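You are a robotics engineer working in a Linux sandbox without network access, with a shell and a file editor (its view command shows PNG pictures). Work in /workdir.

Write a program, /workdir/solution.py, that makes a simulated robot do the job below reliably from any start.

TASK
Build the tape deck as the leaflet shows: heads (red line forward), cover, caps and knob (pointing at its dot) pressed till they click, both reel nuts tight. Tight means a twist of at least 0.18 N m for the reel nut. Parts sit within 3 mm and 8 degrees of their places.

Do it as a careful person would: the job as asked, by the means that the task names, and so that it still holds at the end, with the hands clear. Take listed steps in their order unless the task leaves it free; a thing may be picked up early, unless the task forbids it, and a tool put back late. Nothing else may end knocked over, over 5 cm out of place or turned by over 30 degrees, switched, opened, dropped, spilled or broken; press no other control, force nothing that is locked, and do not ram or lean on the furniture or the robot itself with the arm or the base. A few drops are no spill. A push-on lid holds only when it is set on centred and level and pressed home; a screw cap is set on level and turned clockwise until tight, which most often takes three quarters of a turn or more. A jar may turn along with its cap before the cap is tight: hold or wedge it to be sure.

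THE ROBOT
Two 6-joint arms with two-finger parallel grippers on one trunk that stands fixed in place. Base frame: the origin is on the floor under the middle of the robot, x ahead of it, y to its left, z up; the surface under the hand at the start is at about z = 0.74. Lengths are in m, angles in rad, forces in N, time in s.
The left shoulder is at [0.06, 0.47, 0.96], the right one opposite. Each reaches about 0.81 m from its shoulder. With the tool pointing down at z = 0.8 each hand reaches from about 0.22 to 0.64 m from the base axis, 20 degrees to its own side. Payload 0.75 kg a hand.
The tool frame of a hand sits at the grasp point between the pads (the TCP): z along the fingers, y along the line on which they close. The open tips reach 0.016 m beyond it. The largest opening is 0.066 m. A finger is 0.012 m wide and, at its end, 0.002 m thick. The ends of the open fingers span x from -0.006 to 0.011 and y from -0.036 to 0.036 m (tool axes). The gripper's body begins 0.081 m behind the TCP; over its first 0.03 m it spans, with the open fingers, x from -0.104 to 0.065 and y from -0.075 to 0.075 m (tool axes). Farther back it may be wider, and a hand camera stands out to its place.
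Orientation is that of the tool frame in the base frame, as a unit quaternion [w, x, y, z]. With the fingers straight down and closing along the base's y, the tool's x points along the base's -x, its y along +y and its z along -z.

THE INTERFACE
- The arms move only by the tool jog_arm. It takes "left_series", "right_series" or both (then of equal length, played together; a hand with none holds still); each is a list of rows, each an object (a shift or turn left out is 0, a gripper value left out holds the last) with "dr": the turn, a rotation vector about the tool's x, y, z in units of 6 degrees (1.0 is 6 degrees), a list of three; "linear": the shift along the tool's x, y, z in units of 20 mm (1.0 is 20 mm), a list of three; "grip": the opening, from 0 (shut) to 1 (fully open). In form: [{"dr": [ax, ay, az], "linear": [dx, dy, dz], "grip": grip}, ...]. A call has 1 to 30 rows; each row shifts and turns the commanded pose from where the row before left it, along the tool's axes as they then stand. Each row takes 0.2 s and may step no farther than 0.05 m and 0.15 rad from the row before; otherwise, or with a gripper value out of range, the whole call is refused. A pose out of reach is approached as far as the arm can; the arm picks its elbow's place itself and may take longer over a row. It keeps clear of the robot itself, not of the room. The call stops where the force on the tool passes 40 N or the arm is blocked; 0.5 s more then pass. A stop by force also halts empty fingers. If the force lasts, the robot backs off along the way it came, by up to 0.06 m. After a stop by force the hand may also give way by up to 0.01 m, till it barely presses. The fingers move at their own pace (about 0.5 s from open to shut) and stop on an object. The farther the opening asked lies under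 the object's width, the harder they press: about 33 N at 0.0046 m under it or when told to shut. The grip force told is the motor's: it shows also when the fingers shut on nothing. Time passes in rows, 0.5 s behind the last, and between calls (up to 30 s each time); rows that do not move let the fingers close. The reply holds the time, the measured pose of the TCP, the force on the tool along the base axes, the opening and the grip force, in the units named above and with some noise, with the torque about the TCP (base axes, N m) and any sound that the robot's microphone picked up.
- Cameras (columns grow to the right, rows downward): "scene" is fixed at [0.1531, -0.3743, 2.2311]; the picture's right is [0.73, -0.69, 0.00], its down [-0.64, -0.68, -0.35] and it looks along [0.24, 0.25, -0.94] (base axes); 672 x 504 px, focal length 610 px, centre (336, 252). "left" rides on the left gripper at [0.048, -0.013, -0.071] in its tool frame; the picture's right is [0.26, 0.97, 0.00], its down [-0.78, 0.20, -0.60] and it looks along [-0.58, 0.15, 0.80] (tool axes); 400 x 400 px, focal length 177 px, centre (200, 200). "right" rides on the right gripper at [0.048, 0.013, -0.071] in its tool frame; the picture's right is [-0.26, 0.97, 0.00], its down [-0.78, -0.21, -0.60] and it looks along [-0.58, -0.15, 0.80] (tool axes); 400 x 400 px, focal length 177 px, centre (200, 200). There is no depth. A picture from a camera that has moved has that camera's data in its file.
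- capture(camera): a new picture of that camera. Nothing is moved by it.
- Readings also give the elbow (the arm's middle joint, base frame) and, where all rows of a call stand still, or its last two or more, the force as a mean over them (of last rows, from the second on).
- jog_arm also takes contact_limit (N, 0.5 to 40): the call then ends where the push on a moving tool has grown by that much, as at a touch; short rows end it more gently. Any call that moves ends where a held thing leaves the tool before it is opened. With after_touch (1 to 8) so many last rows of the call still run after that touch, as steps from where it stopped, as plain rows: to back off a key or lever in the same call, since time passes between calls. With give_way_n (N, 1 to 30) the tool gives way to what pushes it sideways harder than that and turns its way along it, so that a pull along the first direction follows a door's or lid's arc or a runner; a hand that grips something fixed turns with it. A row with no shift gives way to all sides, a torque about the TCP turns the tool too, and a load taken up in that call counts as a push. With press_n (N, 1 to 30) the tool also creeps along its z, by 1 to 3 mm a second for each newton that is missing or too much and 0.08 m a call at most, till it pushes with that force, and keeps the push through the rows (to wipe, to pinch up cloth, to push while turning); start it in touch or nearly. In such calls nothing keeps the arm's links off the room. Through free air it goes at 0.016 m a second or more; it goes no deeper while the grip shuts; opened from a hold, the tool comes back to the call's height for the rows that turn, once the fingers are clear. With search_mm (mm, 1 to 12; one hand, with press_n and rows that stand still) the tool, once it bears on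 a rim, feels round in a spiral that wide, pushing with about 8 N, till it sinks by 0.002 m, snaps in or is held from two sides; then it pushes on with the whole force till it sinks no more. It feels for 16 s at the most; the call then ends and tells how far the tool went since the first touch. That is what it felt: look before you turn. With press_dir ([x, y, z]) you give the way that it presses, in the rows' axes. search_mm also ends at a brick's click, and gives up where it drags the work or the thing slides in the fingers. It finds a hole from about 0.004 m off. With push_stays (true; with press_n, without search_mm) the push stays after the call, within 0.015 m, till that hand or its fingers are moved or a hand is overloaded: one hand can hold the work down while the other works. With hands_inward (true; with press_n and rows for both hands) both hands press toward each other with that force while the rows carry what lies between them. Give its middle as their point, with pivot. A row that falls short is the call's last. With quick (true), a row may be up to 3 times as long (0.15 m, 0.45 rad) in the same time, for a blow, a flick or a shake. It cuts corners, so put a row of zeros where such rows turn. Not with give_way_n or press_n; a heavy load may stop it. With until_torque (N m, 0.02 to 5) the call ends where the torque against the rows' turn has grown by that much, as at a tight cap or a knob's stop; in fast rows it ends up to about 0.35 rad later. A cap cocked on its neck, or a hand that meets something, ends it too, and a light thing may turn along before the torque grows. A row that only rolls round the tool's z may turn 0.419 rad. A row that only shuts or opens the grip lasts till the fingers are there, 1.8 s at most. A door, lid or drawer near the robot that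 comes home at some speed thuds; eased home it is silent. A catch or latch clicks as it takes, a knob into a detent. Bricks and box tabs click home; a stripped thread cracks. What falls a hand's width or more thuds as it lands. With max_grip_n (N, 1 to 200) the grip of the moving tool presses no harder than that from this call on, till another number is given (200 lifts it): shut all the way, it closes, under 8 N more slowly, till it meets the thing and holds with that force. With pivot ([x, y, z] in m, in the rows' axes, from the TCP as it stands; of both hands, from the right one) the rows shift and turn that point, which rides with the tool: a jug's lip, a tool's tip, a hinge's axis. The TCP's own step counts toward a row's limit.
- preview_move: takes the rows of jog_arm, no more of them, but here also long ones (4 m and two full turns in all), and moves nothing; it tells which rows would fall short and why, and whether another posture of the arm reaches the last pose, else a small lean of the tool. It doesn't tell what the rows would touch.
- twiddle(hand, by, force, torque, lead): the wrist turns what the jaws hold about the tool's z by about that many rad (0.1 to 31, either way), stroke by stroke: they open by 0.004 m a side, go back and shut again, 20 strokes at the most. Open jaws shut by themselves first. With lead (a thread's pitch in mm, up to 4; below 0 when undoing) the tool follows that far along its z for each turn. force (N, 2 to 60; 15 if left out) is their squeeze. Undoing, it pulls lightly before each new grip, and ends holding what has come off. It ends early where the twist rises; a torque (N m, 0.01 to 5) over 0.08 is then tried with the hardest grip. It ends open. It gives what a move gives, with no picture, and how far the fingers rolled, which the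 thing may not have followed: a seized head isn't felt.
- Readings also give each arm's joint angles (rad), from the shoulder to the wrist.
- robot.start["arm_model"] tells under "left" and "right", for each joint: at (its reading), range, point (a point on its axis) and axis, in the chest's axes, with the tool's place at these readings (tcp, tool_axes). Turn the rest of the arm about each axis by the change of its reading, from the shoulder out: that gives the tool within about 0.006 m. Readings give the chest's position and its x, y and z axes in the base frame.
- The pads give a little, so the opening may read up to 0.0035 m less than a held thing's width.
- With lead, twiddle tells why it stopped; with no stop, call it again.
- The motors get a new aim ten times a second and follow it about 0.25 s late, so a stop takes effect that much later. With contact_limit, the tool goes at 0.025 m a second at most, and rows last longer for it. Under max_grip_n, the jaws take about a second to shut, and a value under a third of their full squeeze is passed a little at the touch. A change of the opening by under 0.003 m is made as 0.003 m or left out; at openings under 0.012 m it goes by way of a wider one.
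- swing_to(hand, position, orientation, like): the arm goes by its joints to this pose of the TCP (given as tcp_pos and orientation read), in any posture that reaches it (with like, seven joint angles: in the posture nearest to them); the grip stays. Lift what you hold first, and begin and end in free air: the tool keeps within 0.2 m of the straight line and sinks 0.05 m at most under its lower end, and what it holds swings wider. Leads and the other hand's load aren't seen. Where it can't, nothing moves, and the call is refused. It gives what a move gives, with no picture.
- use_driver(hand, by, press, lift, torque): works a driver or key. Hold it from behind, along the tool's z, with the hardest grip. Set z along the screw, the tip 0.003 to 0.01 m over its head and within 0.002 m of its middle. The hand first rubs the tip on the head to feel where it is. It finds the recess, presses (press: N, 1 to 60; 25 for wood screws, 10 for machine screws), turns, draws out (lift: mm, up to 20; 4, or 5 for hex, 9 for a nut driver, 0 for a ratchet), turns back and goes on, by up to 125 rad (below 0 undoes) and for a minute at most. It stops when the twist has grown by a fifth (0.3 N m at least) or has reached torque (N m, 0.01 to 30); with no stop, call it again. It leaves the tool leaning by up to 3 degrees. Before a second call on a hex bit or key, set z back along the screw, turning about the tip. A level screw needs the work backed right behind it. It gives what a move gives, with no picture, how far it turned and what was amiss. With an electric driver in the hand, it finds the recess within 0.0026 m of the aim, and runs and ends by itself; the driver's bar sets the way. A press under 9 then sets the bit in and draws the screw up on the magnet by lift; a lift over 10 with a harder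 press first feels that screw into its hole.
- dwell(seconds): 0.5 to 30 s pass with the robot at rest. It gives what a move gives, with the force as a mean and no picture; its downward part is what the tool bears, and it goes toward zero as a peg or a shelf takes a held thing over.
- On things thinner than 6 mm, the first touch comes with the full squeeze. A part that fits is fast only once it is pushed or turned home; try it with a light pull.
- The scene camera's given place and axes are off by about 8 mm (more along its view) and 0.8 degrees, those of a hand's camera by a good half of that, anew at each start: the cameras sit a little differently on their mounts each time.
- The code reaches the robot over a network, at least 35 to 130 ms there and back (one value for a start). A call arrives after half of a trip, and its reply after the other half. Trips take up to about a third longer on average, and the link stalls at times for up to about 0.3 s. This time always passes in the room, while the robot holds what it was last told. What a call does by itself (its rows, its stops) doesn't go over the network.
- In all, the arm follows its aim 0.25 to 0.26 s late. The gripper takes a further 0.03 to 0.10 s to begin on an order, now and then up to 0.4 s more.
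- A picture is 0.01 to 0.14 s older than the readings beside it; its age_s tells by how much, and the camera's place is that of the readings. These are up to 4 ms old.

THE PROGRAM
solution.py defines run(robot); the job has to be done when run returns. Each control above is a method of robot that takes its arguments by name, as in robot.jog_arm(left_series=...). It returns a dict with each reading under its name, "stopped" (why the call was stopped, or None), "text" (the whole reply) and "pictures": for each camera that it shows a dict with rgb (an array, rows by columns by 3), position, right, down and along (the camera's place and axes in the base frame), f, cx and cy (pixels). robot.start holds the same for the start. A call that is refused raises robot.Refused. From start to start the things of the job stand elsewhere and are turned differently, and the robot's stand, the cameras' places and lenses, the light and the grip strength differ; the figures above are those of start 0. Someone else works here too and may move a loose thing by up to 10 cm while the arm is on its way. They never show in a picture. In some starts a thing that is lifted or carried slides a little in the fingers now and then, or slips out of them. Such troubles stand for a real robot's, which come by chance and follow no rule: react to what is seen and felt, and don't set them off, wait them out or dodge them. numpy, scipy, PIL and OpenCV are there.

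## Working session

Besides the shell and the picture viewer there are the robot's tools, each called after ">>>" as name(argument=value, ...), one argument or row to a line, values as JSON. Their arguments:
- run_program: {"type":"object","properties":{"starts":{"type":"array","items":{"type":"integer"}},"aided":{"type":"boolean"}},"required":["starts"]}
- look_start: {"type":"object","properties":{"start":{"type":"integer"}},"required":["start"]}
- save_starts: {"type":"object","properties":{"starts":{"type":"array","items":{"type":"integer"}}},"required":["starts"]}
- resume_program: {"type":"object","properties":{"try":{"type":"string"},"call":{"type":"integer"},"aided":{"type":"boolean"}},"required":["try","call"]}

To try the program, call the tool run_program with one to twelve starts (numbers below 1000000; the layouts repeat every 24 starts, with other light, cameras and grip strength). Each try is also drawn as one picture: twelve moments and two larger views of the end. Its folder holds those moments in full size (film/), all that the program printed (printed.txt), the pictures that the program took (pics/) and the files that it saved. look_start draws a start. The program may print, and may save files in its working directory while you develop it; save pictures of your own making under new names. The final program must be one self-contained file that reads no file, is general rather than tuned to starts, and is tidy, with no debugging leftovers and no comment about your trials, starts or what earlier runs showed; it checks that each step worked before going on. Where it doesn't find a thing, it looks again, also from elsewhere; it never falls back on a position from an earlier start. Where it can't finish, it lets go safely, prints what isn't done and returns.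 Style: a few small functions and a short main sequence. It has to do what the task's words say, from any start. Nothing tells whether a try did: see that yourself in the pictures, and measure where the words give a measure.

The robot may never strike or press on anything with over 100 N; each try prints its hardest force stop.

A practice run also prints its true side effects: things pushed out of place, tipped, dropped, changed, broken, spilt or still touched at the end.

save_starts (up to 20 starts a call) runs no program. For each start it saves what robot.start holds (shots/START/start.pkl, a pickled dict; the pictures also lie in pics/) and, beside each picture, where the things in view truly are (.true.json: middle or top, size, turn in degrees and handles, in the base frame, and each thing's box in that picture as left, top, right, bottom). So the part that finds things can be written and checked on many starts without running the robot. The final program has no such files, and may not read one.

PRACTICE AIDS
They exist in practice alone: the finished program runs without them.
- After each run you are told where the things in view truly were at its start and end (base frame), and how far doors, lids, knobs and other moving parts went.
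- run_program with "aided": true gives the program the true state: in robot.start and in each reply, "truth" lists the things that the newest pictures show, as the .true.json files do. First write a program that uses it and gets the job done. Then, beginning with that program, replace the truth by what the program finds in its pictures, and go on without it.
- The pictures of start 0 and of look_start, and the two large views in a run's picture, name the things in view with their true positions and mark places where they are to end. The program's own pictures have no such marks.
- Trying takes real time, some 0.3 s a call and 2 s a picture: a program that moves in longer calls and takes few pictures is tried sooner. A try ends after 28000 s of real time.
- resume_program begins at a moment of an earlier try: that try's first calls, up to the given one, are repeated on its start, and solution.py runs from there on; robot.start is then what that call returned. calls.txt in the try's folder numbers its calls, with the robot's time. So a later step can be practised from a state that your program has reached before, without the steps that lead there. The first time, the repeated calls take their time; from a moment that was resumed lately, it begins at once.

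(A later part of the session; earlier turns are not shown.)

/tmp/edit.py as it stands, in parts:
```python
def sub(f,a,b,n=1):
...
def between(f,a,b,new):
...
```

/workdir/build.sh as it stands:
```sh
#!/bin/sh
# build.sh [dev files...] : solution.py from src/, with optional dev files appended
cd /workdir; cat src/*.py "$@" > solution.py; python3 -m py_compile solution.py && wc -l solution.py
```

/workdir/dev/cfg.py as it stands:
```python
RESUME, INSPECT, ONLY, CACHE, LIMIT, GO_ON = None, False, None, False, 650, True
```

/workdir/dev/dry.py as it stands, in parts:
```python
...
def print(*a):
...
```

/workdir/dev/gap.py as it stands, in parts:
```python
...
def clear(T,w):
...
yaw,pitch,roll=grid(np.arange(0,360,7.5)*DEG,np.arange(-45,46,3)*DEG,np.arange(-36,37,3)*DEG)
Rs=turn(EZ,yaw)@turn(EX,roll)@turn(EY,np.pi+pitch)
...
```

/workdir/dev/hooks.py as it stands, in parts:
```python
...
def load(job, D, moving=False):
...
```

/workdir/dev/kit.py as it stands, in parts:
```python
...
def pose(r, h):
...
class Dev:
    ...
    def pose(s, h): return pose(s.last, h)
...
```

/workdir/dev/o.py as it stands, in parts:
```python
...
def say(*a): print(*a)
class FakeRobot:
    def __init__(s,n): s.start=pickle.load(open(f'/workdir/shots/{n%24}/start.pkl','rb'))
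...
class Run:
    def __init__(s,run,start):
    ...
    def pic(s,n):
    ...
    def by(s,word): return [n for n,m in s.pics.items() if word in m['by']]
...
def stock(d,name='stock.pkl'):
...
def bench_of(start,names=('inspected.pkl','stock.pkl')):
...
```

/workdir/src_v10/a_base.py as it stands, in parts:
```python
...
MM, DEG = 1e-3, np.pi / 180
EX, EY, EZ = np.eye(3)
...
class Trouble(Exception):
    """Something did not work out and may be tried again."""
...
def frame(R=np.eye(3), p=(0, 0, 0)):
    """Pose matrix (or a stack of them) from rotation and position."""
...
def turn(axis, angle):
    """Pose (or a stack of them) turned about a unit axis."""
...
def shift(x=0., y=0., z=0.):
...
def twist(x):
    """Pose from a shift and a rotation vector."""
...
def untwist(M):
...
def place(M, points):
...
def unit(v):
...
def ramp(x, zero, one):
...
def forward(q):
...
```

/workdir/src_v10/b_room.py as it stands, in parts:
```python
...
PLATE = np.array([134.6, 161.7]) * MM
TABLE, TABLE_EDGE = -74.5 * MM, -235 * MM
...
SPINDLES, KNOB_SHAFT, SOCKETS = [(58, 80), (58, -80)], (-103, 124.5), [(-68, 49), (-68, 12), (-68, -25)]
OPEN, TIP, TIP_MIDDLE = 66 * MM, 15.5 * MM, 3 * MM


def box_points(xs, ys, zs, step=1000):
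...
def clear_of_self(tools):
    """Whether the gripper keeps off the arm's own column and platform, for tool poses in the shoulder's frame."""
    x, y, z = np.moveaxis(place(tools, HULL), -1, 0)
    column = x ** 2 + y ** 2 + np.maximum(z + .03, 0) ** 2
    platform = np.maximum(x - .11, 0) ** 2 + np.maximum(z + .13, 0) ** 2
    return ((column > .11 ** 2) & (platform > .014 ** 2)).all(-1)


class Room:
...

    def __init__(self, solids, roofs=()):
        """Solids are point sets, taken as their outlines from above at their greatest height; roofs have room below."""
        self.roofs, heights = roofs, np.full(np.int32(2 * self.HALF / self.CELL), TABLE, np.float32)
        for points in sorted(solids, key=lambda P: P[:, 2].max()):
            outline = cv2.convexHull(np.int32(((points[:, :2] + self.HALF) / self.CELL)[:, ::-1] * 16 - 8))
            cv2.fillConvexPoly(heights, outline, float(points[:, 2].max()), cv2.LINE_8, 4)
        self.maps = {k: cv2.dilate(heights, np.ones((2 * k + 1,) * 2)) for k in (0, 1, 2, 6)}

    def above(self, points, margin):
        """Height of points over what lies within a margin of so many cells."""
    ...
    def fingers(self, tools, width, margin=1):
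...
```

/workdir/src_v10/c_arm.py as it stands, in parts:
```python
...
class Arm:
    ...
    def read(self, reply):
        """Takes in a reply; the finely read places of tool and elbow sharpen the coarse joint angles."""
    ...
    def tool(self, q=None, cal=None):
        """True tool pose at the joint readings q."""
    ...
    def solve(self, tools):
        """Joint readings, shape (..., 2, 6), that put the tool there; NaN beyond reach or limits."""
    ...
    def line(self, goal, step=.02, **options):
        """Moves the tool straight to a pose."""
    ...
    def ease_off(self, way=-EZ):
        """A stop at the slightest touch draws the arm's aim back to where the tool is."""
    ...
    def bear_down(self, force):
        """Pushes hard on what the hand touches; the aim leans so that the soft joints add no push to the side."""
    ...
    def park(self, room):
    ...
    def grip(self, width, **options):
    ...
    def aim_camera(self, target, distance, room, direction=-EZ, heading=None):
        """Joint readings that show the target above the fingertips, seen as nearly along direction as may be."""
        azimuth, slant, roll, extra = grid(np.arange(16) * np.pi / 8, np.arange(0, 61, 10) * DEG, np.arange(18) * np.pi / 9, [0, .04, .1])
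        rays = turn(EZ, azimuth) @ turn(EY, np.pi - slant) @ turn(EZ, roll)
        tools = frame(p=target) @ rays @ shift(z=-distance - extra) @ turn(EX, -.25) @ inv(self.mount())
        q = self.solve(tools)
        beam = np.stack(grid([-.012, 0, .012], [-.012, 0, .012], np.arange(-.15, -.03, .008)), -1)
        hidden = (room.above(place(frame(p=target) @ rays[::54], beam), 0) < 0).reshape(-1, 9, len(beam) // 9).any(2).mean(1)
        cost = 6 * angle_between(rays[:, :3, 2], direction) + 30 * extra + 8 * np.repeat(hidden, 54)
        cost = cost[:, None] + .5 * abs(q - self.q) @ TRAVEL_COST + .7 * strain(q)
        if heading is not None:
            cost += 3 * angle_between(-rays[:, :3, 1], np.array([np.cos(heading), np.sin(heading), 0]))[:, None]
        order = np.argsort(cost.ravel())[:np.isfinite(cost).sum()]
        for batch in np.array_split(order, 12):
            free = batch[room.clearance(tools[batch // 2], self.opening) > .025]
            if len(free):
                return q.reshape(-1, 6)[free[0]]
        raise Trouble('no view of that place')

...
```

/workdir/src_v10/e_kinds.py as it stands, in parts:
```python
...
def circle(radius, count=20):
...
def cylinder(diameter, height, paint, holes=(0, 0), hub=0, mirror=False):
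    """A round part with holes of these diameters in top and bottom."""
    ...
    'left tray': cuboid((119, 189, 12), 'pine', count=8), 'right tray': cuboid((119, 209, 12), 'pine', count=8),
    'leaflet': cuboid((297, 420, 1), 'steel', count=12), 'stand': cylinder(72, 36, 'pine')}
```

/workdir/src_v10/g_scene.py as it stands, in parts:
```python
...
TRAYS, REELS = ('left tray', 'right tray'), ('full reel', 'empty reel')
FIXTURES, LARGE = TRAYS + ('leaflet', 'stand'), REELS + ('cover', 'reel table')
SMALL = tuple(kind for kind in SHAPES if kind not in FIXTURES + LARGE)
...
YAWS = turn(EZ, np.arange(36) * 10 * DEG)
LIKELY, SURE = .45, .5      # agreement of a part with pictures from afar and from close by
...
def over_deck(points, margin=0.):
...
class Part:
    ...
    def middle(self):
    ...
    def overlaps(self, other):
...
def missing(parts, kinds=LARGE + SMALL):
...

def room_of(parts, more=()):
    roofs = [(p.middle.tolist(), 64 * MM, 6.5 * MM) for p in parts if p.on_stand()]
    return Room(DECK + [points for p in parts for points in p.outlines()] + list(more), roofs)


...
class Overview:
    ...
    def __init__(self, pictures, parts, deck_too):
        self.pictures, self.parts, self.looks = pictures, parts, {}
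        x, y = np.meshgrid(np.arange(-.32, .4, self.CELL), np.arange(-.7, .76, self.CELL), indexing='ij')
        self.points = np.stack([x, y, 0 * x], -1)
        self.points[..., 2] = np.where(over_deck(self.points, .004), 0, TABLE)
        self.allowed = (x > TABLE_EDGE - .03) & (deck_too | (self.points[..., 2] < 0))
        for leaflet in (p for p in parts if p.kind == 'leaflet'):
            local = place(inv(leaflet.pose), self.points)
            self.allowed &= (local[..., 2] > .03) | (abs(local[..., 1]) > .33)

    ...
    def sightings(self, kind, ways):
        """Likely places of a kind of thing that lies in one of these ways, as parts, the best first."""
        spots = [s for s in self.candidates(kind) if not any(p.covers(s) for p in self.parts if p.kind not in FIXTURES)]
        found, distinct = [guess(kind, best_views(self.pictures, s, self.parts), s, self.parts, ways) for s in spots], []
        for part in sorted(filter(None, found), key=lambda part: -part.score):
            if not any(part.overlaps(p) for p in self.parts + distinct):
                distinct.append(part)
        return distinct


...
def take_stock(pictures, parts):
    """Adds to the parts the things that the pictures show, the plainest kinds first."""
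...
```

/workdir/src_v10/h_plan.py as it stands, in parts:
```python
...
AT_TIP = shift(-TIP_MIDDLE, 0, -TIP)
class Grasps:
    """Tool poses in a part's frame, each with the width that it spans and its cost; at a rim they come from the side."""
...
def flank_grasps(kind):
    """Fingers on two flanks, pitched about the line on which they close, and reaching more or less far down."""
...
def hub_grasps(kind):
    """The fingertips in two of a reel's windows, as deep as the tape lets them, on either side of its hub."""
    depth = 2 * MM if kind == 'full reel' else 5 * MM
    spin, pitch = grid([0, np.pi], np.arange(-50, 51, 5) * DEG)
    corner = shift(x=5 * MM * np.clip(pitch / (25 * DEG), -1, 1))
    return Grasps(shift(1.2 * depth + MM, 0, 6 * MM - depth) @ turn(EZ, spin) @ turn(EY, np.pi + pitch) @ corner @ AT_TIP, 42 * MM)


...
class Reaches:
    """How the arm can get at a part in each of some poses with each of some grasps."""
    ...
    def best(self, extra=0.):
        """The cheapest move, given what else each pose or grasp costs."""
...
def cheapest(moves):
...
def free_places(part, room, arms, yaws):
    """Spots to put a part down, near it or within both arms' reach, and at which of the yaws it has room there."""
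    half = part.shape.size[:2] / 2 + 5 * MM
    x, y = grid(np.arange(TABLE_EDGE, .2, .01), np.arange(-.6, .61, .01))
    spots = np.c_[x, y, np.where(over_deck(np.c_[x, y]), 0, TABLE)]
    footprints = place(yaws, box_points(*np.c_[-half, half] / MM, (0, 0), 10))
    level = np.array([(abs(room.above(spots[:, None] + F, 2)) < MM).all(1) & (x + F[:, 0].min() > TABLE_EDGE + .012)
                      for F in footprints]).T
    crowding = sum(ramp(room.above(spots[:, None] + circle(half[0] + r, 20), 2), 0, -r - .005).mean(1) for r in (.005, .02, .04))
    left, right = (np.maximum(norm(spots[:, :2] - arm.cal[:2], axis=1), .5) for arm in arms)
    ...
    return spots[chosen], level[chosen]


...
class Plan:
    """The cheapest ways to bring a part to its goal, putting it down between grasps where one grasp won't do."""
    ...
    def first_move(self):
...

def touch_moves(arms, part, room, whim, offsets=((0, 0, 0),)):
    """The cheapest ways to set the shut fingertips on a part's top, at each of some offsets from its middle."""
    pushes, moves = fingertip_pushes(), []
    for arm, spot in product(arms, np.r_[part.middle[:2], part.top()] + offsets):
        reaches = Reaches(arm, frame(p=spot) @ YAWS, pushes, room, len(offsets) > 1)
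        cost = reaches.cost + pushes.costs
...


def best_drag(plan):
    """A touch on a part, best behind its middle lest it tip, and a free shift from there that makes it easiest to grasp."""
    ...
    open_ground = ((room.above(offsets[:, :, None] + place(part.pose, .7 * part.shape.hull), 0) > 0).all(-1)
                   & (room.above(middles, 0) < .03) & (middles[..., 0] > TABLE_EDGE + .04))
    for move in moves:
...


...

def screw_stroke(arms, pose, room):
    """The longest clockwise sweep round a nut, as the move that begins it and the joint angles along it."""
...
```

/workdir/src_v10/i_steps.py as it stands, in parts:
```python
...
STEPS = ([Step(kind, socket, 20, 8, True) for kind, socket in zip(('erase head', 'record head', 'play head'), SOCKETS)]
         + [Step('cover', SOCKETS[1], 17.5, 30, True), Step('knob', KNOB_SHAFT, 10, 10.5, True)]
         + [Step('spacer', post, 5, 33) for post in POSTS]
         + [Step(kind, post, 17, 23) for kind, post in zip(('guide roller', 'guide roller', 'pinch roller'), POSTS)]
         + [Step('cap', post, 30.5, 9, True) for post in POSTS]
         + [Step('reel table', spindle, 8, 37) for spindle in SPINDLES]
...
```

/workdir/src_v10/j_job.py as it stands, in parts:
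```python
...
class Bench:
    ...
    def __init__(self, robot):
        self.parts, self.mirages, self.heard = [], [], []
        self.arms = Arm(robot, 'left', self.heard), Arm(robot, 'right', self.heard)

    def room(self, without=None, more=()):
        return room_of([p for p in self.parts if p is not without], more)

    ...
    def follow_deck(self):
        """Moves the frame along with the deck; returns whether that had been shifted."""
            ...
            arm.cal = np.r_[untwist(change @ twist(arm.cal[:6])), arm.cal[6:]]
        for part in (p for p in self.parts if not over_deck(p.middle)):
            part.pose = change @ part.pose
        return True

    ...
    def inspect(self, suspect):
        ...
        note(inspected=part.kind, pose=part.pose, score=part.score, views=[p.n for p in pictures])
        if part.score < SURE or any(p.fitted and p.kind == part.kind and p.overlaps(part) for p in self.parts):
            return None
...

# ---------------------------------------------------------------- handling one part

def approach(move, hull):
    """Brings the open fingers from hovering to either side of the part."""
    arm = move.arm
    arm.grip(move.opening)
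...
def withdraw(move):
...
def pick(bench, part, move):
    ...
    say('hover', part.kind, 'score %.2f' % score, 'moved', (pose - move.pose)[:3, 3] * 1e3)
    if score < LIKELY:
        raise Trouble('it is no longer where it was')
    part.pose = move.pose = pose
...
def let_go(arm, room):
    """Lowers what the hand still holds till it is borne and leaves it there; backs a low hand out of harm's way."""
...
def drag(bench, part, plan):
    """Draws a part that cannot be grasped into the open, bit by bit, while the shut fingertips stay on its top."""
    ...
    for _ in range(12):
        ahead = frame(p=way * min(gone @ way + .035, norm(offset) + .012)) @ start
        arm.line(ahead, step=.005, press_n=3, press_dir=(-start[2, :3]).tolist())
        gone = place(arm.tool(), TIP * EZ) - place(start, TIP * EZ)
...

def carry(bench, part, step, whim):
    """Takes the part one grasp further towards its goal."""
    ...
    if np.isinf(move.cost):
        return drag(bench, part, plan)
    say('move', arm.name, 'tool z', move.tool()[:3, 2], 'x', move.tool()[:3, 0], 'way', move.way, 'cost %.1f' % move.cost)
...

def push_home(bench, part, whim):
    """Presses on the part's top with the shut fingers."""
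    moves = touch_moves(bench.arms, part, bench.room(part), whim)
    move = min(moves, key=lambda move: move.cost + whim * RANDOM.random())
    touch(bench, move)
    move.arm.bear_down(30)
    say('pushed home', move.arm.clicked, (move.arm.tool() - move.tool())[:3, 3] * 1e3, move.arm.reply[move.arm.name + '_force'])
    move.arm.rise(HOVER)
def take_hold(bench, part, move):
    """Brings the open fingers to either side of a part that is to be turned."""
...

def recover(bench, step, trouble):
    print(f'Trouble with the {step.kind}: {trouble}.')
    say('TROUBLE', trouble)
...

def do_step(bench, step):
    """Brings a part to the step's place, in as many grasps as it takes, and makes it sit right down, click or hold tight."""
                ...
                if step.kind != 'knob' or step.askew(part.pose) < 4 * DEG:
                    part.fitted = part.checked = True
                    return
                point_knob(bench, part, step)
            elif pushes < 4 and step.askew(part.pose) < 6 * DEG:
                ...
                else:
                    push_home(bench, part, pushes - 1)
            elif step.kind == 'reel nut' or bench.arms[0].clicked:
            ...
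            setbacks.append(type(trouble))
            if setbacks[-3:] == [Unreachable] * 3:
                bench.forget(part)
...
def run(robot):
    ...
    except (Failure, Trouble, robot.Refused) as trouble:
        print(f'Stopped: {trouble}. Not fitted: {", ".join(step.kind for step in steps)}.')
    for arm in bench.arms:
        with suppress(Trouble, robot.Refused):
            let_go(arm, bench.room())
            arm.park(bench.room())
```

```bash
cd /workdir && export OMP_NUM_THREADS=1 OPENBLAS_NUM_THREADS=1 && cat dev/edit.py && cat > /tmp/e.py <<'E'
exec(open('/workdir/dev/edit.py').read())
# room edge
sub('b_', '''    def __init__(self, solids, roofs=()):
        """Solids are point sets, taken as their outlines from above at their greatest height; roofs have room below."""
        self.roofs, heights = roofs, np.full''', '''    def __init__(self, solids, roofs=(), edge=TABLE_EDGE):
        """Solids are point sets, taken as their outlines from above at their greatest height; roofs have room below."""
        self.roofs, self.edge, heights = roofs, edge, np.full''')
sub('b_', '''OPEN, TIP, TIP_MIDDLE = 66 * MM, 15.5 * MM, 3 * MM
''', '''OPEN, TIP, TIP_MIDDLE = 66 * MM, 15.5 * MM, 3 * MM
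PLATFORM = np.array([.11, -.13])    # front and top of the robot's platform, from a shoulder
''')
sub('b_', "np.maximum(x - .11, 0) ** 2 + np.maximum(z + .13, 0) ** 2", "np.maximum(x - PLATFORM[0], 0) ** 2 + np.maximum(z - PLATFORM[1], 0) ** 2")
sub('c_', '''        hidden = (room.above(place(frame(p=target) @ rays[::54], beam), 0) < 0).reshape(-1, 9, len(beam) // 9).any(2).mean(1)
''', '''        beams = place(frame(p=target) @ rays[::54], beam).reshape(-1, 9, len(beam) // 9, 3)
        hidden = ((room.above(beams, 0) < 0) | (beams[..., ::2] < self.cal[:3:2] + PLATFORM + .01).all(-1)).any(2).mean(1)
''')
sub('e_', "'stand': cylinder(72, 36, 'pine')}", "'stand': cylinder(72, 36, 'pine'), 'spindle': cylinder(14, 20, 'steel')}")
sub('g_', "TRAYS + ('leaflet', 'stand')", "TRAYS + ('leaflet', 'stand', 'spindle')")
sub('g_', '''def room_of(parts, more=()):''', '''def room_of(parts, more=(), edge=TABLE_EDGE):''')
sub('g_', "+ list(more), roofs)", "+ list(more), roofs, edge)")
sub('g_', "np.arange(-.32, .4, self.CELL)", "np.arange(-.27, .4, self.CELL)")
sub('g_', "(x > TABLE_EDGE - .03)", "(x > TABLE_EDGE + .005)")
sub('g_', "            if not any(part.overlaps(p) for p in self.parts + distinct):", "            if part.middle[0] > TABLE_EDGE + .005 and not any(part.overlaps(p) for p in self.parts + distinct):")
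sub('h_', "np.arange(TABLE_EDGE, .2, .01)", "np.arange(room.edge, .2, .01)")
sub('h_', "(x + F[:, 0].min() > TABLE_EDGE + .012)", "(x + F[:, 0].min() > room.edge + .012)")
sub('h_', "(middles[..., 0] > TABLE_EDGE + .04)", "(middles[..., 0] > room.edge + .04)")
sub('h_', '''    return Grasps(shift(1.2 * depth + MM, 0, 6 * MM - depth) @ turn(EZ, spin) @ turn(EY, np.pi + pitch) @ corner @ AT_TIP, 42 * MM)
''', '''    frames = shift(1.2 * depth + MM, 0, 6 * MM - depth) @ turn(EZ, spin) @ turn(EY, np.pi + pitch) @ corner @ AT_TIP
    over_spokes = -pitch * np.cos(spin)
    return Grasps(frames, 42 * MM, 6 * ramp(over_spokes, 20 * DEG, 45 * DEG))
''')
sub('h_', '''def screw_stroke(''', '''def pulling_move(arms, spindle, room):
    """The cheapest grasp on a spindle, best with one finger before it and one behind it."""
    grasps, poses = flank_grasps('spindle'), spindle.pose @ YAWS
    move = cheapest(Reaches(arm, poses, grasps, room).best(grasps.costs + 5 * abs(poses[:, :1, 0])) for arm in arms)
    if np.isinf(move.cost):
        raise Trouble('no way to slide the deck')
    return move


def screw_stroke(''')
sub('j_', '''        self.parts, self.mirages, self.heard = [], [], []
''', '''        """The pose self.home is where the deck stood at first."""
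        self.parts, self.mirages, self.heard, self.home = [], [], [], np.eye(4)
''')
sub('j_', "if p is not without], more)", "if p is not without], more, TABLE_EDGE + self.home[0, 3])")
sub('j_', '''        for part in (p for p in self.parts if not over_deck(p.middle)):
            part.pose = change @ part.pose
''', '''        for part in (p for p in self.parts if p.middle[2] < 0 or not over_deck(p.middle)):
            part.pose = change @ part.pose
        self.home = change @ self.home
''')
sub('j_', "        if part.score < SURE or any(", "        if part.score < SURE * (.75 if part.kind == 'spacer' else 1) or any(")
sub('j_', '''    if score < LIKELY:
        raise Trouble('it is no longer where it was')''', '''    if score < min(LIKELY, .6 * part.score):
        raise Trouble('it is no longer where it was')''')
sub('j_', "min(gone @ way + .035, norm(offset) + .012)", "min(gone @ way + .028, norm(offset) + .012)")
sub('j_', "step=.005, press_n=3,", "step=.004, press_n=5,")
sub('j_', '''def carry(bench''', '''def slide_deck(bench, forward):
    """Slides the deck by its spindles, turn and turn about, till it stands that far in front of its first place."""
    spindles = np.c_[SPINDLES, [27, 27]] * MM
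    for _ in range(5):
        behind = (place(bench.home @ shift(-forward), spindles) - spindles)[:, 0]
        lagging = abs(behind).argmax()
        say('slide', behind * 1e3, untwist(bench.home) * 1e3)
        if abs(behind[lagging]) < 6 * MM:
            return
        spindle, distance = Part('spindle', frame(p=spindles[lagging])), np.clip(.85 * behind[lagging], -.025, .025)
        move = pulling_move(bench.arms, spindle, bench.room())
        take_hold(bench, spindle, move)
        arm, way = move.arm, np.sign(distance) * EX
        arm.grip(0)
        for _ in range(5):
            stopped = arm.line(move.tool(distance * EX), step=3 * MM, contact_limit=35)['stopped']
            say('pulled', (arm.tool() - move.tool())[:3, 3] * 1e3, arm.reply[arm.name + '_force'], stopped)
            if stopped or (move.tool(distance * EX) - arm.tool())[:3, 3] @ way < 3 * MM:
                break
        arm.ease_off(way)
        withdraw(move)
        bench.follow_deck()


def make_room(bench, part, plan):
    """Frees a part that cannot be grasped: the deck is drawn away from one close behind it, any other is drawn out."""
    if part.middle[0] > PLATE[0] and abs(part.middle[1]) < PLATE[1] and bench.home[0, 3] < DRAWN / 2:
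        slide_deck(bench, DRAWN)
    else:
        drag(bench, part, plan)


def carry(bench''')
sub('j_', "        return drag(bench, part, plan)", "        return make_room(bench, part, plan)")
sub('j_', '''# ---------------------------------------------------------------- handling one part
''', '''# ---------------------------------------------------------------- handling one part

DRAWN = 38 * MM     # how far the deck may be drawn forward for a while

''')
sub('j_', '''    moves = touch_moves(bench.arms, part, bench.room(part), whim)
''', '''    moves = touch_moves(bench.arms, part, bench.room(part), whim, [0 * EZ] if step.clicks else circle(.38 * part.shape.size[0], 8))
''')
sub('j_', "def push_home(bench, part, whim):\n    \"\"\"Presses on the part's top with the shut fingers.\"\"\"", "def push_home(bench, part, step, whim):\n    \"\"\"Presses with the shut fingers on the part's top, beside the post if one stands out of it.\"\"\"")
sub('j_', "push_home(bench, part, pushes - 1)", "push_home(bench, part, step, pushes - 1)")
sub('j_', "    move.arm.bear_down(30)\n", "    move.arm.bear_down(30 if step.clicks else 8)\n")
sub('h_', "offsets=((0, 0, 0),)):", "offsets):")
sub('j_', "if setbacks[-3:] == [Unreachable] * 3:", "if setbacks[-3:] == [Unreachable] * 3 and not pushes:")
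sub('j_', '''                    part.fitted = part.checked = True
                    return
''', '''                    part.fitted = part.checked = True
                    return put_back(bench, step)
''')
sub('j_', '''def do_step(''', '''def put_back(bench, step):
    """Slides the deck back if it has been drawn forward."""
    try:
        if bench.home[0, 3] > DRAWN / 2:
            slide_deck(bench, 0)
    except Trouble as trouble:
        recover(bench, step, trouble)


def do_step(''')
E
python3 /tmp/e.py && cat > /tmp/a.py <<'E'
exec(open('/workdir/dev/o.py').read())
for start,spot in [(65,(166,-36)),(75,(173,-94)),(88,(172.6,-58)),(86,(183,-143.7))]:
  for d in (0,.03,.036,.042):
    b=bench_of(start); b.parts=[p for p in b.parts if not(p.kind=='guide roller' and p.middle[0]>.1 and abs(p.middle[1])<.24)]
    part=Part('guide roller',frame(p=np.r_[spot,-67.5]*MM)); b.parts.append(part)
    if d==0:
        for s in SPINDLES:
            m=pulling_move(b.arms,Part('spindle',frame(p=np.r_[s,27]*MM)),b.room()); print('   pull',m.arm.name,'%.1f'%m.cost,m.tool()[:3,2],m.tool()[:3,1],m.opening)
    for p in b.parts: p.pose=shift(d)@p.pose
    for a in b.arms: a.cal[0]+=d
    t=time.time(); m=Plan(b.arms,part,STEPS[9],b.room(part)).first_move(); print(start,d,'%.1f'%m.cost,m.tool()[:3,2],m.tool()[:3,0],m.way,m.opening,'%.1fs'%(time.time()-t))
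E
python3 /tmp/a.py
```

```text
def sub(f,a,b,n=1):
    f='/workdir/src/'+[x for x in __import__('os').listdir('/workdir/src') if x.startswith(f)][0]
    s=open(f).read(); assert s.count(a)>=1,(f,a); open(f,'w').write(s.replace(a,b) if n==0 else s.replace(a,b,n))
def between(f,a,b,new):
    f='/workdir/src/'+[x for x in __import__('os').listdir('/workdir/src') if x.startswith(f)][0]
    s=open(f).read(); i=s.index(a); j=len(s) if b is None else s.index(b,i+1); open(f,'w').write(s[:i]+new+s[j:])
   pull left 0.5 [-0.    -0.609 -0.793] [-1.  0.  0.] 0.024
   pull right 0.1 [ 0.     0.259 -0.966] [ 1. -0.  0.] 0.024
65 0 inf [0. 0. 1.] [1. 0. 0.] [0. 0. 0.] 0.026600000000000002 0.4s
65 0.03 inf [0. 0. 1.] [1. 0. 0.] [0. 0. 0.] 0.026600000000000002 0.4s
65 0.036 inf [0. 0. 1.] [1. 0. 0.] [0. 0. 0.] 0.026600000000000002 0.5s
65 0.042 inf [0. 0. 1.] [1. 0. 0.] [0. 0. 0.] 0.026600000000000002 0.4s
   pull right 0.3 [ 0.     0.383 -0.924] [ 1. -0.  0.] 0.024
   pull right 0.1 [ 0.     0.131 -0.991] [ 1. -0.  0.] 0.024
75 0 inf [0. 0. 1.] [1. 0. 0.] [0. 0. 0.] 0.026600000000000002 0.5s
75 0.03 1.2 [ 0.131 -0.    -0.991] [ 0.991 -0.     0.131] [0. 0. 1.] 0.0366 0.3s
75 0.036 0.6 [ 0.255  0.045 -0.966] [0.951 0.168 0.259] [0. 0. 1.] 0.0366 0.3s
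75 0.042 0.6 [ 0.255  0.045 -0.966] [0.951 0.168 0.259] [0. 0. 1.] 0.0366 0.2s
   pull right 0.2 [ 0.     0.383 -0.924] [ 1. -0.  0.] 0.024
   pull right 0.1 [ 0.     0.131 -0.991] [ 1. -0.  0.] 0.024
88 0 inf [0. 0. 1.] [1. 0. 0.] [0. 0. 0.] 0.026600000000000002 0.4s
88 0.03 2.1 [ 0.255 -0.045 -0.966] [ 0.951 -0.168  0.259] [0. 0. 1.] 0.0366 0.2s
88 0.036 1.4 [ 0.198  0.166 -0.966] [0.74  0.621 0.259] [0. 0. 1.] 0.0366 0.2s
88 0.042 1.4 [ 0.198  0.166 -0.966] [0.74  0.621 0.259] [0. 0. 1.] 0.0366 0.2s
   pull left 0.1 [-0.    -0.131 -0.991] [-1.  0.  0.] 0.024
   pull right 0.1 [ 0.     0.131 -0.991] [ 1. -0.  0.] 0.024
86 0 3.0 [ 0.259  0.    -0.966] [-0.966  0.    -0.259] [0. 0. 1.] 0.0366 0.2s
86 0.03 1.2 [ 0.166  0.198 -0.966] [0.621 0.74  0.259] [0. 0. 1.] 0.0366 0.2s
86 0.036 1.2 [ 0.166  0.198 -0.966] [0.621 0.74  0.259] [0. 0. 1.] 0.0366 0.2s
86 0.042 1.2 [ 0.166  0.198 -0.966] [0.621 0.74  0.259] [0. 0. 1.] 0.0366 0.2s
```

```bash
cd /workdir && export OMP_NUM_THREADS=1 OPENBLAS_NUM_THREADS=1 && cat > /tmp/a.py <<'E'
src=open('/workdir/dev/gap.py').read().split('for start,spot')[0]; exec(src)
for start in (65,17):
  for d in (.03,.038,.045,.06):
    try: b=bench_of(start)
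    except Exception: continue
    b.parts=[p for p in b.parts if not(p.kind=='guide roller' and p.middle[0]>.1 and abs(p.middle[1])<.24)]
    part=Part('guide roller',frame(p=np.r_[166,-36,-67.5]*MM)); b.parts.append(part)
    for p in b.parts: p.pose=shift(d)@p.pose
    for a in b.arms: a.cal[0]+=d
    m=part.middle; arm=b.arms[1]; print(start,d,arm.cal[6:12])
    for name,maxroll,w,off,dz in [('grasp',0,.0316,0,.002),('grasp',21,.034,.003,.001),('touch',36,0,0,.007)]:
        i=abs(roll)<=maxroll*DEG+1e-6; R=Rs[i]
        corner=shift(x=4*MM*np.clip(pitch[i]/.4,-1,1))
        along=unit(R[:,:3,0]*[1,1,0]); o=off*along*np.sign(along[:,:1]) if name=='grasp' else off*EX+0*along
        T=frame(p=m+o+dz*EZ)@R@corner@AT_TIP; q=arm.solve(T); ok=np.isfinite(q[...,0]).any(1)
        c,t=clear(T[ok],w); c=np.where(t>.001,c,-1); k=c.argmax(); print('  ',name,maxroll,off,'clear %.1f'%(c[k]*1e3),'yaw %.0f pitch %.0f roll %.0f'%(yaw[i][ok][k]/DEG,pitch[i][ok][k]/DEG,roll[i][ok][k]/DEG),'q3 %.2f'%np.nanmax(q[ok][k][:,2]))
    plan=Plan(b.arms,part,STEPS[9],b.room(part)); mv=plan.first_move(); print('   plan',mv.cost)
    try:
        mv,off=best_drag(plan); print('   drag',mv.cost,mv.tool()[:3,2],mv.tool()[:3,0],(mv.pose[:3,3]-m)*1e3,off*1e3)
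    except Trouble as e: print('   ',e)
E
python3 /tmp/a.py; python3 - <<'E'
import pickle
s=pickle.load(open('/workdir/shots/17/start.pkl','rb'))
for j in s['arm_model']['right']['joints'] if 'joints' in s['arm_model']['right'] else s['arm_model']['right']: print(j)
E
```

```text
65 0.03 [-0.     0.     0.001  0.021  0.001  0.08 ]
   grasp 0 0 clear -17.0 yaw 30 pitch -33 roll 0 q3 0.71
   grasp 21 0.003 clear -14.5 yaw 68 pitch -42 roll -6 q3 0.79
   touch 36 0 clear -4.0 yaw 172 pitch 18 roll -27 q3 0.70
   plan inf
    there is no way to get at it
65 0.038 [-0.     0.     0.001  0.021  0.001  0.08 ]
   grasp 0 0 clear -15.4 yaw 60 pitch -42 roll 0 q3 0.81
   grasp 21 0.003 clear -12.3 yaw 60 pitch -36 roll -9 q3 0.78
   touch 36 0 clear -0.7 yaw 165 pitch 9 roll -36 q3 0.74
   plan inf
    there is no way to get at it
65 0.045 [-0.     0.     0.001  0.021  0.001  0.08 ]
   grasp 0 0 clear -8.4 yaw 60 pitch -42 roll 0 q3 0.81
   grasp 21 0.003 clear -6.9 yaw 60 pitch -42 roll 0 q3 0.78
   touch 36 0 clear -0.5 yaw 165 pitch 12 roll -33 q3 0.75
   plan inf
    there is no way to get at it
65 0.06 [-0.     0.     0.001  0.021  0.001  0.08 ]
   grasp 0 0 clear -1.1 yaw 52 pitch -36 roll 0 q3 0.73
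   grasp 21 0.003 clear 1.6 yaw 52 pitch -42 roll 6 q3 0.79
   touch 36 0 clear 6.6 yaw 158 pitch 9 roll -33 q3 0.75
   plan inf
    it is hemmed in
at
range
point
axis
slides
tcp
tool_axes
```

```bash
cd /workdir && export OMP_NUM_THREADS=1 OPENBLAS_NUM_THREADS=1 && cat > /tmp/a.py <<'E'
exec(open('/workdir/dev/o.py').read())
for start in (65,):
  for d in (.065,.07,.075,.08,.085,.09,.1):
   for rot in (0,-.1,-.2):
    b=bench_of(start)
    b.parts=[p for p in b.parts if not(p.kind=='guide roller' and p.middle[0]>.1 and abs(p.middle[1])<.24)]
    part=Part('guide roller',frame(p=np.r_[166,-36,-67.5]*MM)); b.parts.append(part)
    if d==.065 and rot==0: print([(p.kind,np.int32(p.middle*1e3)) for p in b.parts if abs(p.middle[1])<.3])
    C=turn(EZ,-rot)@shift(d)
    for p in b.parts: p.pose=C@p.pose
    for a in b.arms: a.cal=np.r_[untwist(C@twist(a.cal[:6])),a.cal[6:]]
    plan=Plan(b.arms,part,STEPS[9],b.room(part)); mv=plan.first_move(); s='%.3f %.1f plan %.1f %s %s'%(d,rot,mv.cost,mv.tool()[:3,2],mv.tool()[:3,0])
    if np.isinf(mv.cost):
      try:
        mv,off=best_drag(plan); s='%.3f %.1f drag %.1f %s %s'%(d,rot,mv.cost,mv.tool()[:3,2],off*1e3)
      except Trouble as e: s='%.3f %.1f %s'%(d,rot,e)
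    print(s)
E
python3 /tmp/a.py
```

```text
[('leaflet', array([304, -35,  54], dtype=int32)), ('right tray', array([ -66, -299,  -68], dtype=int32)), ('empty reel', array([ 103, -292,  -32], dtype=int32)), ('stand', array([ 103, -292,  -56], dtype=int32)), ('cap', array([-120, -273,  -55], dtype=int32)), ('reel table', array([-185, -257,  -66], dtype=int32)), ('cap', array([-121, -231,  -55], dtype=int32)), ('spacer', array([-194,  -26,  -69], dtype=int32)), ('erase head', array([ 49, 200, -64], dtype=int32)), ('knob', array([-97, 263, -53], dtype=int32)), ('full reel', array([107, 289, -32], dtype=int32)), ('stand', array([107, 289, -56], dtype=int32)), ('play head', array([ 18, 298, -64], dtype=int32)), ('guide roller', array([166, -36, -67], dtype=int32))]
0.065 0.0 drag 3.3 [ 0.304  0.527 -0.793] [  -0. -120.    0.]
0.065 -0.1 drag 4.0 [ 0.314  0.659 -0.683] [ -0. -60.   0.]
0.065 -0.2 drag 4.0 [ 0.195  0.704 -0.683] [ 15.529 -57.956   0.   ]
0.070 0.0 drag 2.6 [ 0.304  0.527 -0.793] [  -0. -120.    0.]
0.070 -0.1 plan 4.1 [ 0.25   0.555 -0.793] [0.326 0.723 0.609]
0.070 -0.2 plan 4.1 [ 0.194  0.577 -0.793] [0.252 0.752 0.609]
0.075 0.0 plan 4.2 [ 0.391  0.466 -0.793] [-0.51  -0.608 -0.609]
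0.075 -0.1 plan 4.0 [ 0.425  0.436 -0.793] [-0.554 -0.568 -0.609]
0.075 -0.2 plan 3.1 [ 0.194  0.577 -0.793] [0.252 0.752 0.609]
0.080 0.0 plan 3.2 [ 0.391  0.466 -0.793] [-0.51  -0.608 -0.609]
0.080 -0.1 plan 3.0 [ 0.425  0.436 -0.793] [-0.554 -0.568 -0.609]
0.080 -0.2 plan 2.8 [ 0.225  0.67  -0.707] [0.225 0.67  0.707]
0.085 0.0 plan 3.2 [ 0.391  0.466 -0.793] [-0.51  -0.608 -0.609]
0.085 -0.1 plan 2.8 [ 0.291  0.645 -0.707] [0.291 0.645 0.707]
0.085 -0.2 plan 2.1 [ 0.291  0.535 -0.793] [0.379 0.697 0.609]
0.090 0.0 plan 3.0 [ 0.466  0.391 -0.793] [-0.608 -0.51  -0.609]
0.090 -0.1 plan 2.8 [ 0.291  0.645 -0.707] [0.291 0.645 0.707]
0.090 -0.2 plan 2.1 [ 0.291  0.535 -0.793] [0.379 0.697 0.609]
0.100 0.0 plan 2.8 [ 0.354  0.612 -0.707] [0.354 0.612 0.707]
0.100 -0.1 plan 2.1 [ 0.343  0.503 -0.793] [0.447 0.656 0.609]
0.100 -0.2 plan 2.1 [ 0.291  0.535 -0.793] [0.379 0.697 0.609]
```

```bash
cd /workdir && export OMP_NUM_THREADS=1 OPENBLAS_NUM_THREADS=1 && cat > /tmp/e.py <<'E'
exec(open('/workdir/dev/edit.py').read())
sub('j_', '''
DRAWN = 38 * MM     # how far the deck may be drawn forward for a while

''', '')
sub('j_', '''    for _ in range(5):
        behind =''', '''    for _ in range(9):
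        behind =''')
between('j_', 'def make_room', 'def carry', '''def make_room(bench, part, plan):
    """Frees a part that cannot be grasped: the deck is drawn away from one close behind it, any other is drawn out."""
    in_line = [p for p in bench.parts if abs(p.middle[1]) < PLATE[1] + .03 and p.middle[2] < 0]
    leeway = -PLATE[0] - bench.room().edge - .01 - max([.01] + [p.shape.size[0] for p in in_line if p.middle[0] < 0])
    if part in in_line and part.middle[0] > PLATE[0] and leeway > .015:
        slide_deck(bench, bench.home[0, 3] + min(leeway, .04))
    else:
        drag(bench, part, plan)


''')
between('j_', 'def put_back', 'def do_step', '''def put_back(bench):
    """Slides the deck back if it has been drawn forward."""
    for _ in range(3):
        try:
            if bench.home[0, 3] > .015:
                slide_deck(bench, 0)
        except Trouble as trouble:
            recover(bench, 'deck', trouble)


''')
sub('j_', "return put_back(bench, step)", "return put_back(bench)")
sub('j_', '''def recover(bench, step, trouble):
    print(f'Trouble with the {step.kind}: {trouble}.')''', '''def recover(bench, thing, trouble):
    print(f'Trouble with the {thing}: {trouble}.')''')
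sub('j_', "recover(bench, step, trouble)", "recover(bench, step.kind, trouble)")
between('j_', "        print(f'Stopped:", None, '''        print(f'Stopped: {trouble}. Not fitted: {", ".join(step.kind for step in steps)}.')
    for arm in bench.arms:
        with suppress(Trouble, robot.Refused):
            let_go(arm, bench.room())
    with suppress(robot.Refused):
        put_back(bench)
    for arm in bench.arms:
        with suppress(Trouble, robot.Refused):
            arm.park(bench.room())
''')
E
python3 /tmp/e.py; cat > dev/t_stock.py <<'E'
exec(open('/workdir/dev/o.py').read())
def say(*a): pass
for a in sys.argv[1:]:
  for d in sorted(glob.glob('/workdir/runs/%s*'%a)):
    run,s=int(d.split('/')[-1][:3]),int(d.split('start')[-1]); R=Run(run,s)
    pics=[R.pic(n) for n in R.by('look<survey')]; old=stock(d); parts=[p for p in old if p.kind=='leaflet']
    if not pics: continue
    take_stock(pics,parts)
    seen=[m for m in R.meta if 'inspected' in m and m['score']>.5]
    unconfirmed=[p for p in parts if p.kind not in FIXTURES and not any(m['inspected']==p.kind and norm(m['pose'][:2,3]-p.middle[:2])<.012 for m in seen)]
    print(s,'missing',missing(parts),'was',missing(old),'unconfirmed',['%s %s %.2f'%(p.kind,np.int32(p.middle*1e3),p.score) for p in unconfirmed],flush=True)
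E
(python3 dev/t_stock.py 031 > /tmp/s1.txt & python3 dev/t_stock.py 025 > /tmp/s2.txt; wait); cat /tmp/s1.txt /tmp/s2.txt | sed -E 's/ +/ /g; s/\[ /[/g'
```

```text
100 missing [] was [] unconfirmed []
101 missing ['guide roller'] was ['guide roller'] unconfirmed ['spacer [76 396 -69] 1.22']
102 missing [] was [] unconfirmed []
104 missing [] was [] unconfirmed ['knob [-156 233 -53] 1.21']
105 missing [] was [] unconfirmed []
106 missing [] was [] unconfirmed []
109 missing [] was [] unconfirmed []
111 missing [] was [] unconfirmed []
96 missing [] was [] unconfirmed ['cover [67 528 -56] 1.37']
98 missing [] was [] unconfirmed ['spacer [226 332 -18] 0.52']
73 missing [] was [] unconfirmed []
75 missing [] was [] unconfirmed ['full reel [87 285 -32] 1.10', 'empty reel [76 -292 -32] 1.10', 'reel table [193 -396 -66] 1.26', 'reel table [246 310 -66] 1.23', 'reel nut [-192 -338 -65] 1.25', 'cap [-191 -273 -67] 1.47', 'cap [-178 -196 -67] 1.31', 'reel nut [-79 -459 -65] 1.03', 'cap [-118 -268 -55] 1.10']
79 missing [] was [] unconfirmed []
83 missing [] was [] unconfirmed ['pinch roller [164 276 -58] 0.82']
84 missing [] was [] unconfirmed []
86 missing [] was [] unconfirmed ['reel table [48 -470 -66] 0.86']
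88 missing [] was [] unconfirmed []
92 missing [] was [] unconfirmed []
93 missing [] was [] unconfirmed ['spacer [-166 458 -69] 1.36']
```

```bash
cd /workdir && cat > dev/exp9.py <<'E'
ONLY = {65: [5, 6, 7, 8, 9], 75: [5, 8], 88: [5, 6, 8, 9]}
CACHE, LIMIT = True, 700
E
./build.sh dev/hooks.py dev/cfg.py dev/exp8.py dev/exp9.py; ls runs/*_start65/*.pkl runs/*_start88/stock.pkl runs/*_start75/stock.pkl
```

```text
2179 solution.py
runs/022_start65/after14.pkl
runs/022_start65/after15.pkl
runs/022_start65/after16.pkl
runs/022_start65/after17.pkl
runs/022_start65/after18.pkl
runs/022_start65/after19.pkl
runs/022_start65/inspected.pkl
runs/022_start65/meta.pkl
runs/022_start65/stock.pkl
runs/023_start65/after14.pkl
runs/023_start65/after15.pkl
runs/023_start65/after16.pkl
runs/023_start65/after17.pkl
runs/023_start65/meta.pkl
runs/025_start75/stock.pkl
runs/025_start88/stock.pkl
```

>>> run_program(
  starts=[65,75],
)

```text
start 65: the program ran to its end; ended at 1678 s after 995 calls; force stops 0; side effects: none; picture: runs/032_start65/film.png
truly, at the start (base frame, m): reel table middle [0.634, 0.353, 0.748], turned 153.0 degrees; full reel middle [0.583, 0.24, 0.782], turned -136.0 degrees; reel table middle [0.29, -0.308, 0.748], turned 108.0 degrees; empty reel middle [0.579, -0.343, 0.782], turned -63.0 degrees; roller spacer middle [0.397, 0.367, 0.745], turned 43.0 degrees; roller spacer middle [0.28, -0.077, 0.745], turned -41.0 degrees; roller spacer middle [0.333, 0.398, 0.745], turned -53.0 degrees; pinch roller middle [0.307, -0.388, 0.747], turned -12.0 degrees; reel nut middle [0.411, -0.445, 0.761], turned -151.0 degrees; reel nut middle [0.457, -0.505, 0.749], turned -50.0 degrees; roller cap middle [0.354, -0.282, 0.758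], turned 46.0 degrees; roller cap middle [0.356, -0.324, 0.758], turned -129.0 degrees; roller cap middle [0.328, -0.514, 0.746], turned 39.0 degrees; erase head middle [0.524, 0.155, 0.75], turned 97.0 degrees; record head middle [0.492, 0.403, 0.75], turned -155.0 degrees; play head middle [0.495, 0.252, 0.75], turned 85.0 degrees
truly, at the end (base frame, m): reel table middle [0.634, 0.353, 0.748], turned 153.0 degrees; full reel middle [0.583, 0.24, 0.782], turned -136.0 degrees; reel table middle [0.29, -0.308, 0.748], turned 108.0 degrees; empty reel middle [0.579, -0.343, 0.782], turned -63.0 degrees; roller spacer middle [0.408, -0.191, 0.82], turned 34.0 degrees; guide roller middle [0.641, -0.086, 0.747], turned 104.0 degrees; roller spacer middle [0.424, 0.084, 0.82], turned -78.0 degrees; guide roller middle [0.557, -0.425, 0.747], turned 36.0 degrees; roller spacer middle [0.358, -0.144, 0.82], turned -161.0 degrees; pinch roller middle [0.307, -0.388, 0.747], turned -12.0 degrees; reel nut middle [0.411, -0.445, 0.761], turned -151.0 degrees; reel nut middle [0.457, -0.505, 0.749], turned -50.0 degrees; roller cap middle [0.354, -0.282, 0.758], turned 46.0 degrees; roller cap middle [0.356, -0.324, 0.758], turned -129.0 degrees; roller cap middle [0.328, -0.514, 0.746], turned 39.0 degrees; erase head middle [0.524, 0.155, 0.75], turned 97.0 degrees
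FAILED 8 dev time limit
FAILED 9 dev time limit

start 75: the program ran to its end; ended at 793 s after 511 calls; force stops 0; side effects: none; picture: runs/032_start75/film.png
truly, at the start (base frame, m): reel table middle [0.673, 0.21, 0.748], turned 75.0 degrees; full reel middle [0.515, 0.185, 0.782], turned -115.0 degrees; reel table middle [0.617, -0.497, 0.748], turned 166.0 degrees; empty reel middle [0.501, -0.393, 0.782], turned -50.0 degrees; roller spacer middle [0.249, -0.044, 0.745], turned 59.0 degrees; guide roller middle [0.598, -0.195, 0.747], turned -178.0 degrees; roller spacer middle [0.577, 0.33, 0.745], turned 148.0 degrees; guide roller middle [0.265, -0.489, 0.747], turned -5.0 degrees; roller spacer middle [0.267, 0.21, 0.745], turned -16.0 degrees; pinch roller middle [0.411, -0.324, 0.759], turned -116.0 degrees; reel nut middle [0.233, -0.438, 0.749], turned -175.0 degrees; reel nut middle [0.345, -0.559, 0.749], turned -151.0 degrees; roller cap middle [0.246, -0.295, 0.746], turned 178.0 degrees; roller cap middle [0.306, -0.368, 0.758], turned -115.0 degrees; roller cap middle [0.234, -0.373, 0.746], turned 1.0 degrees; erase head middle [0.439, 0.191, 0.75], turned 33.0 degrees
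truly, at the end (base frame, m): reel table middle [0.673, 0.21, 0.748], turned 75.0 degrees; full reel middle [0.515, 0.185, 0.782], turned -115.0 degrees; reel table middle [0.617, -0.497, 0.748], turned 166.0 degrees; empty reel middle [0.501, -0.393, 0.782], turned -50.0 degrees; roller spacer middle [0.384, 0.038, 0.82], turned -115.0 degrees; guide roller middle [0.598, -0.195, 0.747], turned -178.0 degrees; roller spacer middle [0.577, 0.33, 0.745], turned 148.0 degrees; guide roller middle [0.265, -0.489, 0.747], turned -5.0 degrees; roller spacer middle [0.267, 0.21, 0.745], turned -16.0 degrees; pinch roller middle [0.411, -0.324, 0.759], turned -116.0 degrees; reel nut middle [0.233, -0.438, 0.749], turned -175.0 degrees; reel nut middle [0.345, -0.559, 0.749], turned -151.0 degrees; roller cap middle [0.246, -0.295, 0.746], turned 178.0 degrees; roller cap middle [0.306, -0.368, 0.758], turned -115.0 degrees; roller cap middle [0.234, -0.373, 0.746], turned 1.0 degrees; erase head middle [0.439, 0.191, 0.75], turned 33.0 degrees
FAILED 8 dev time limit
```

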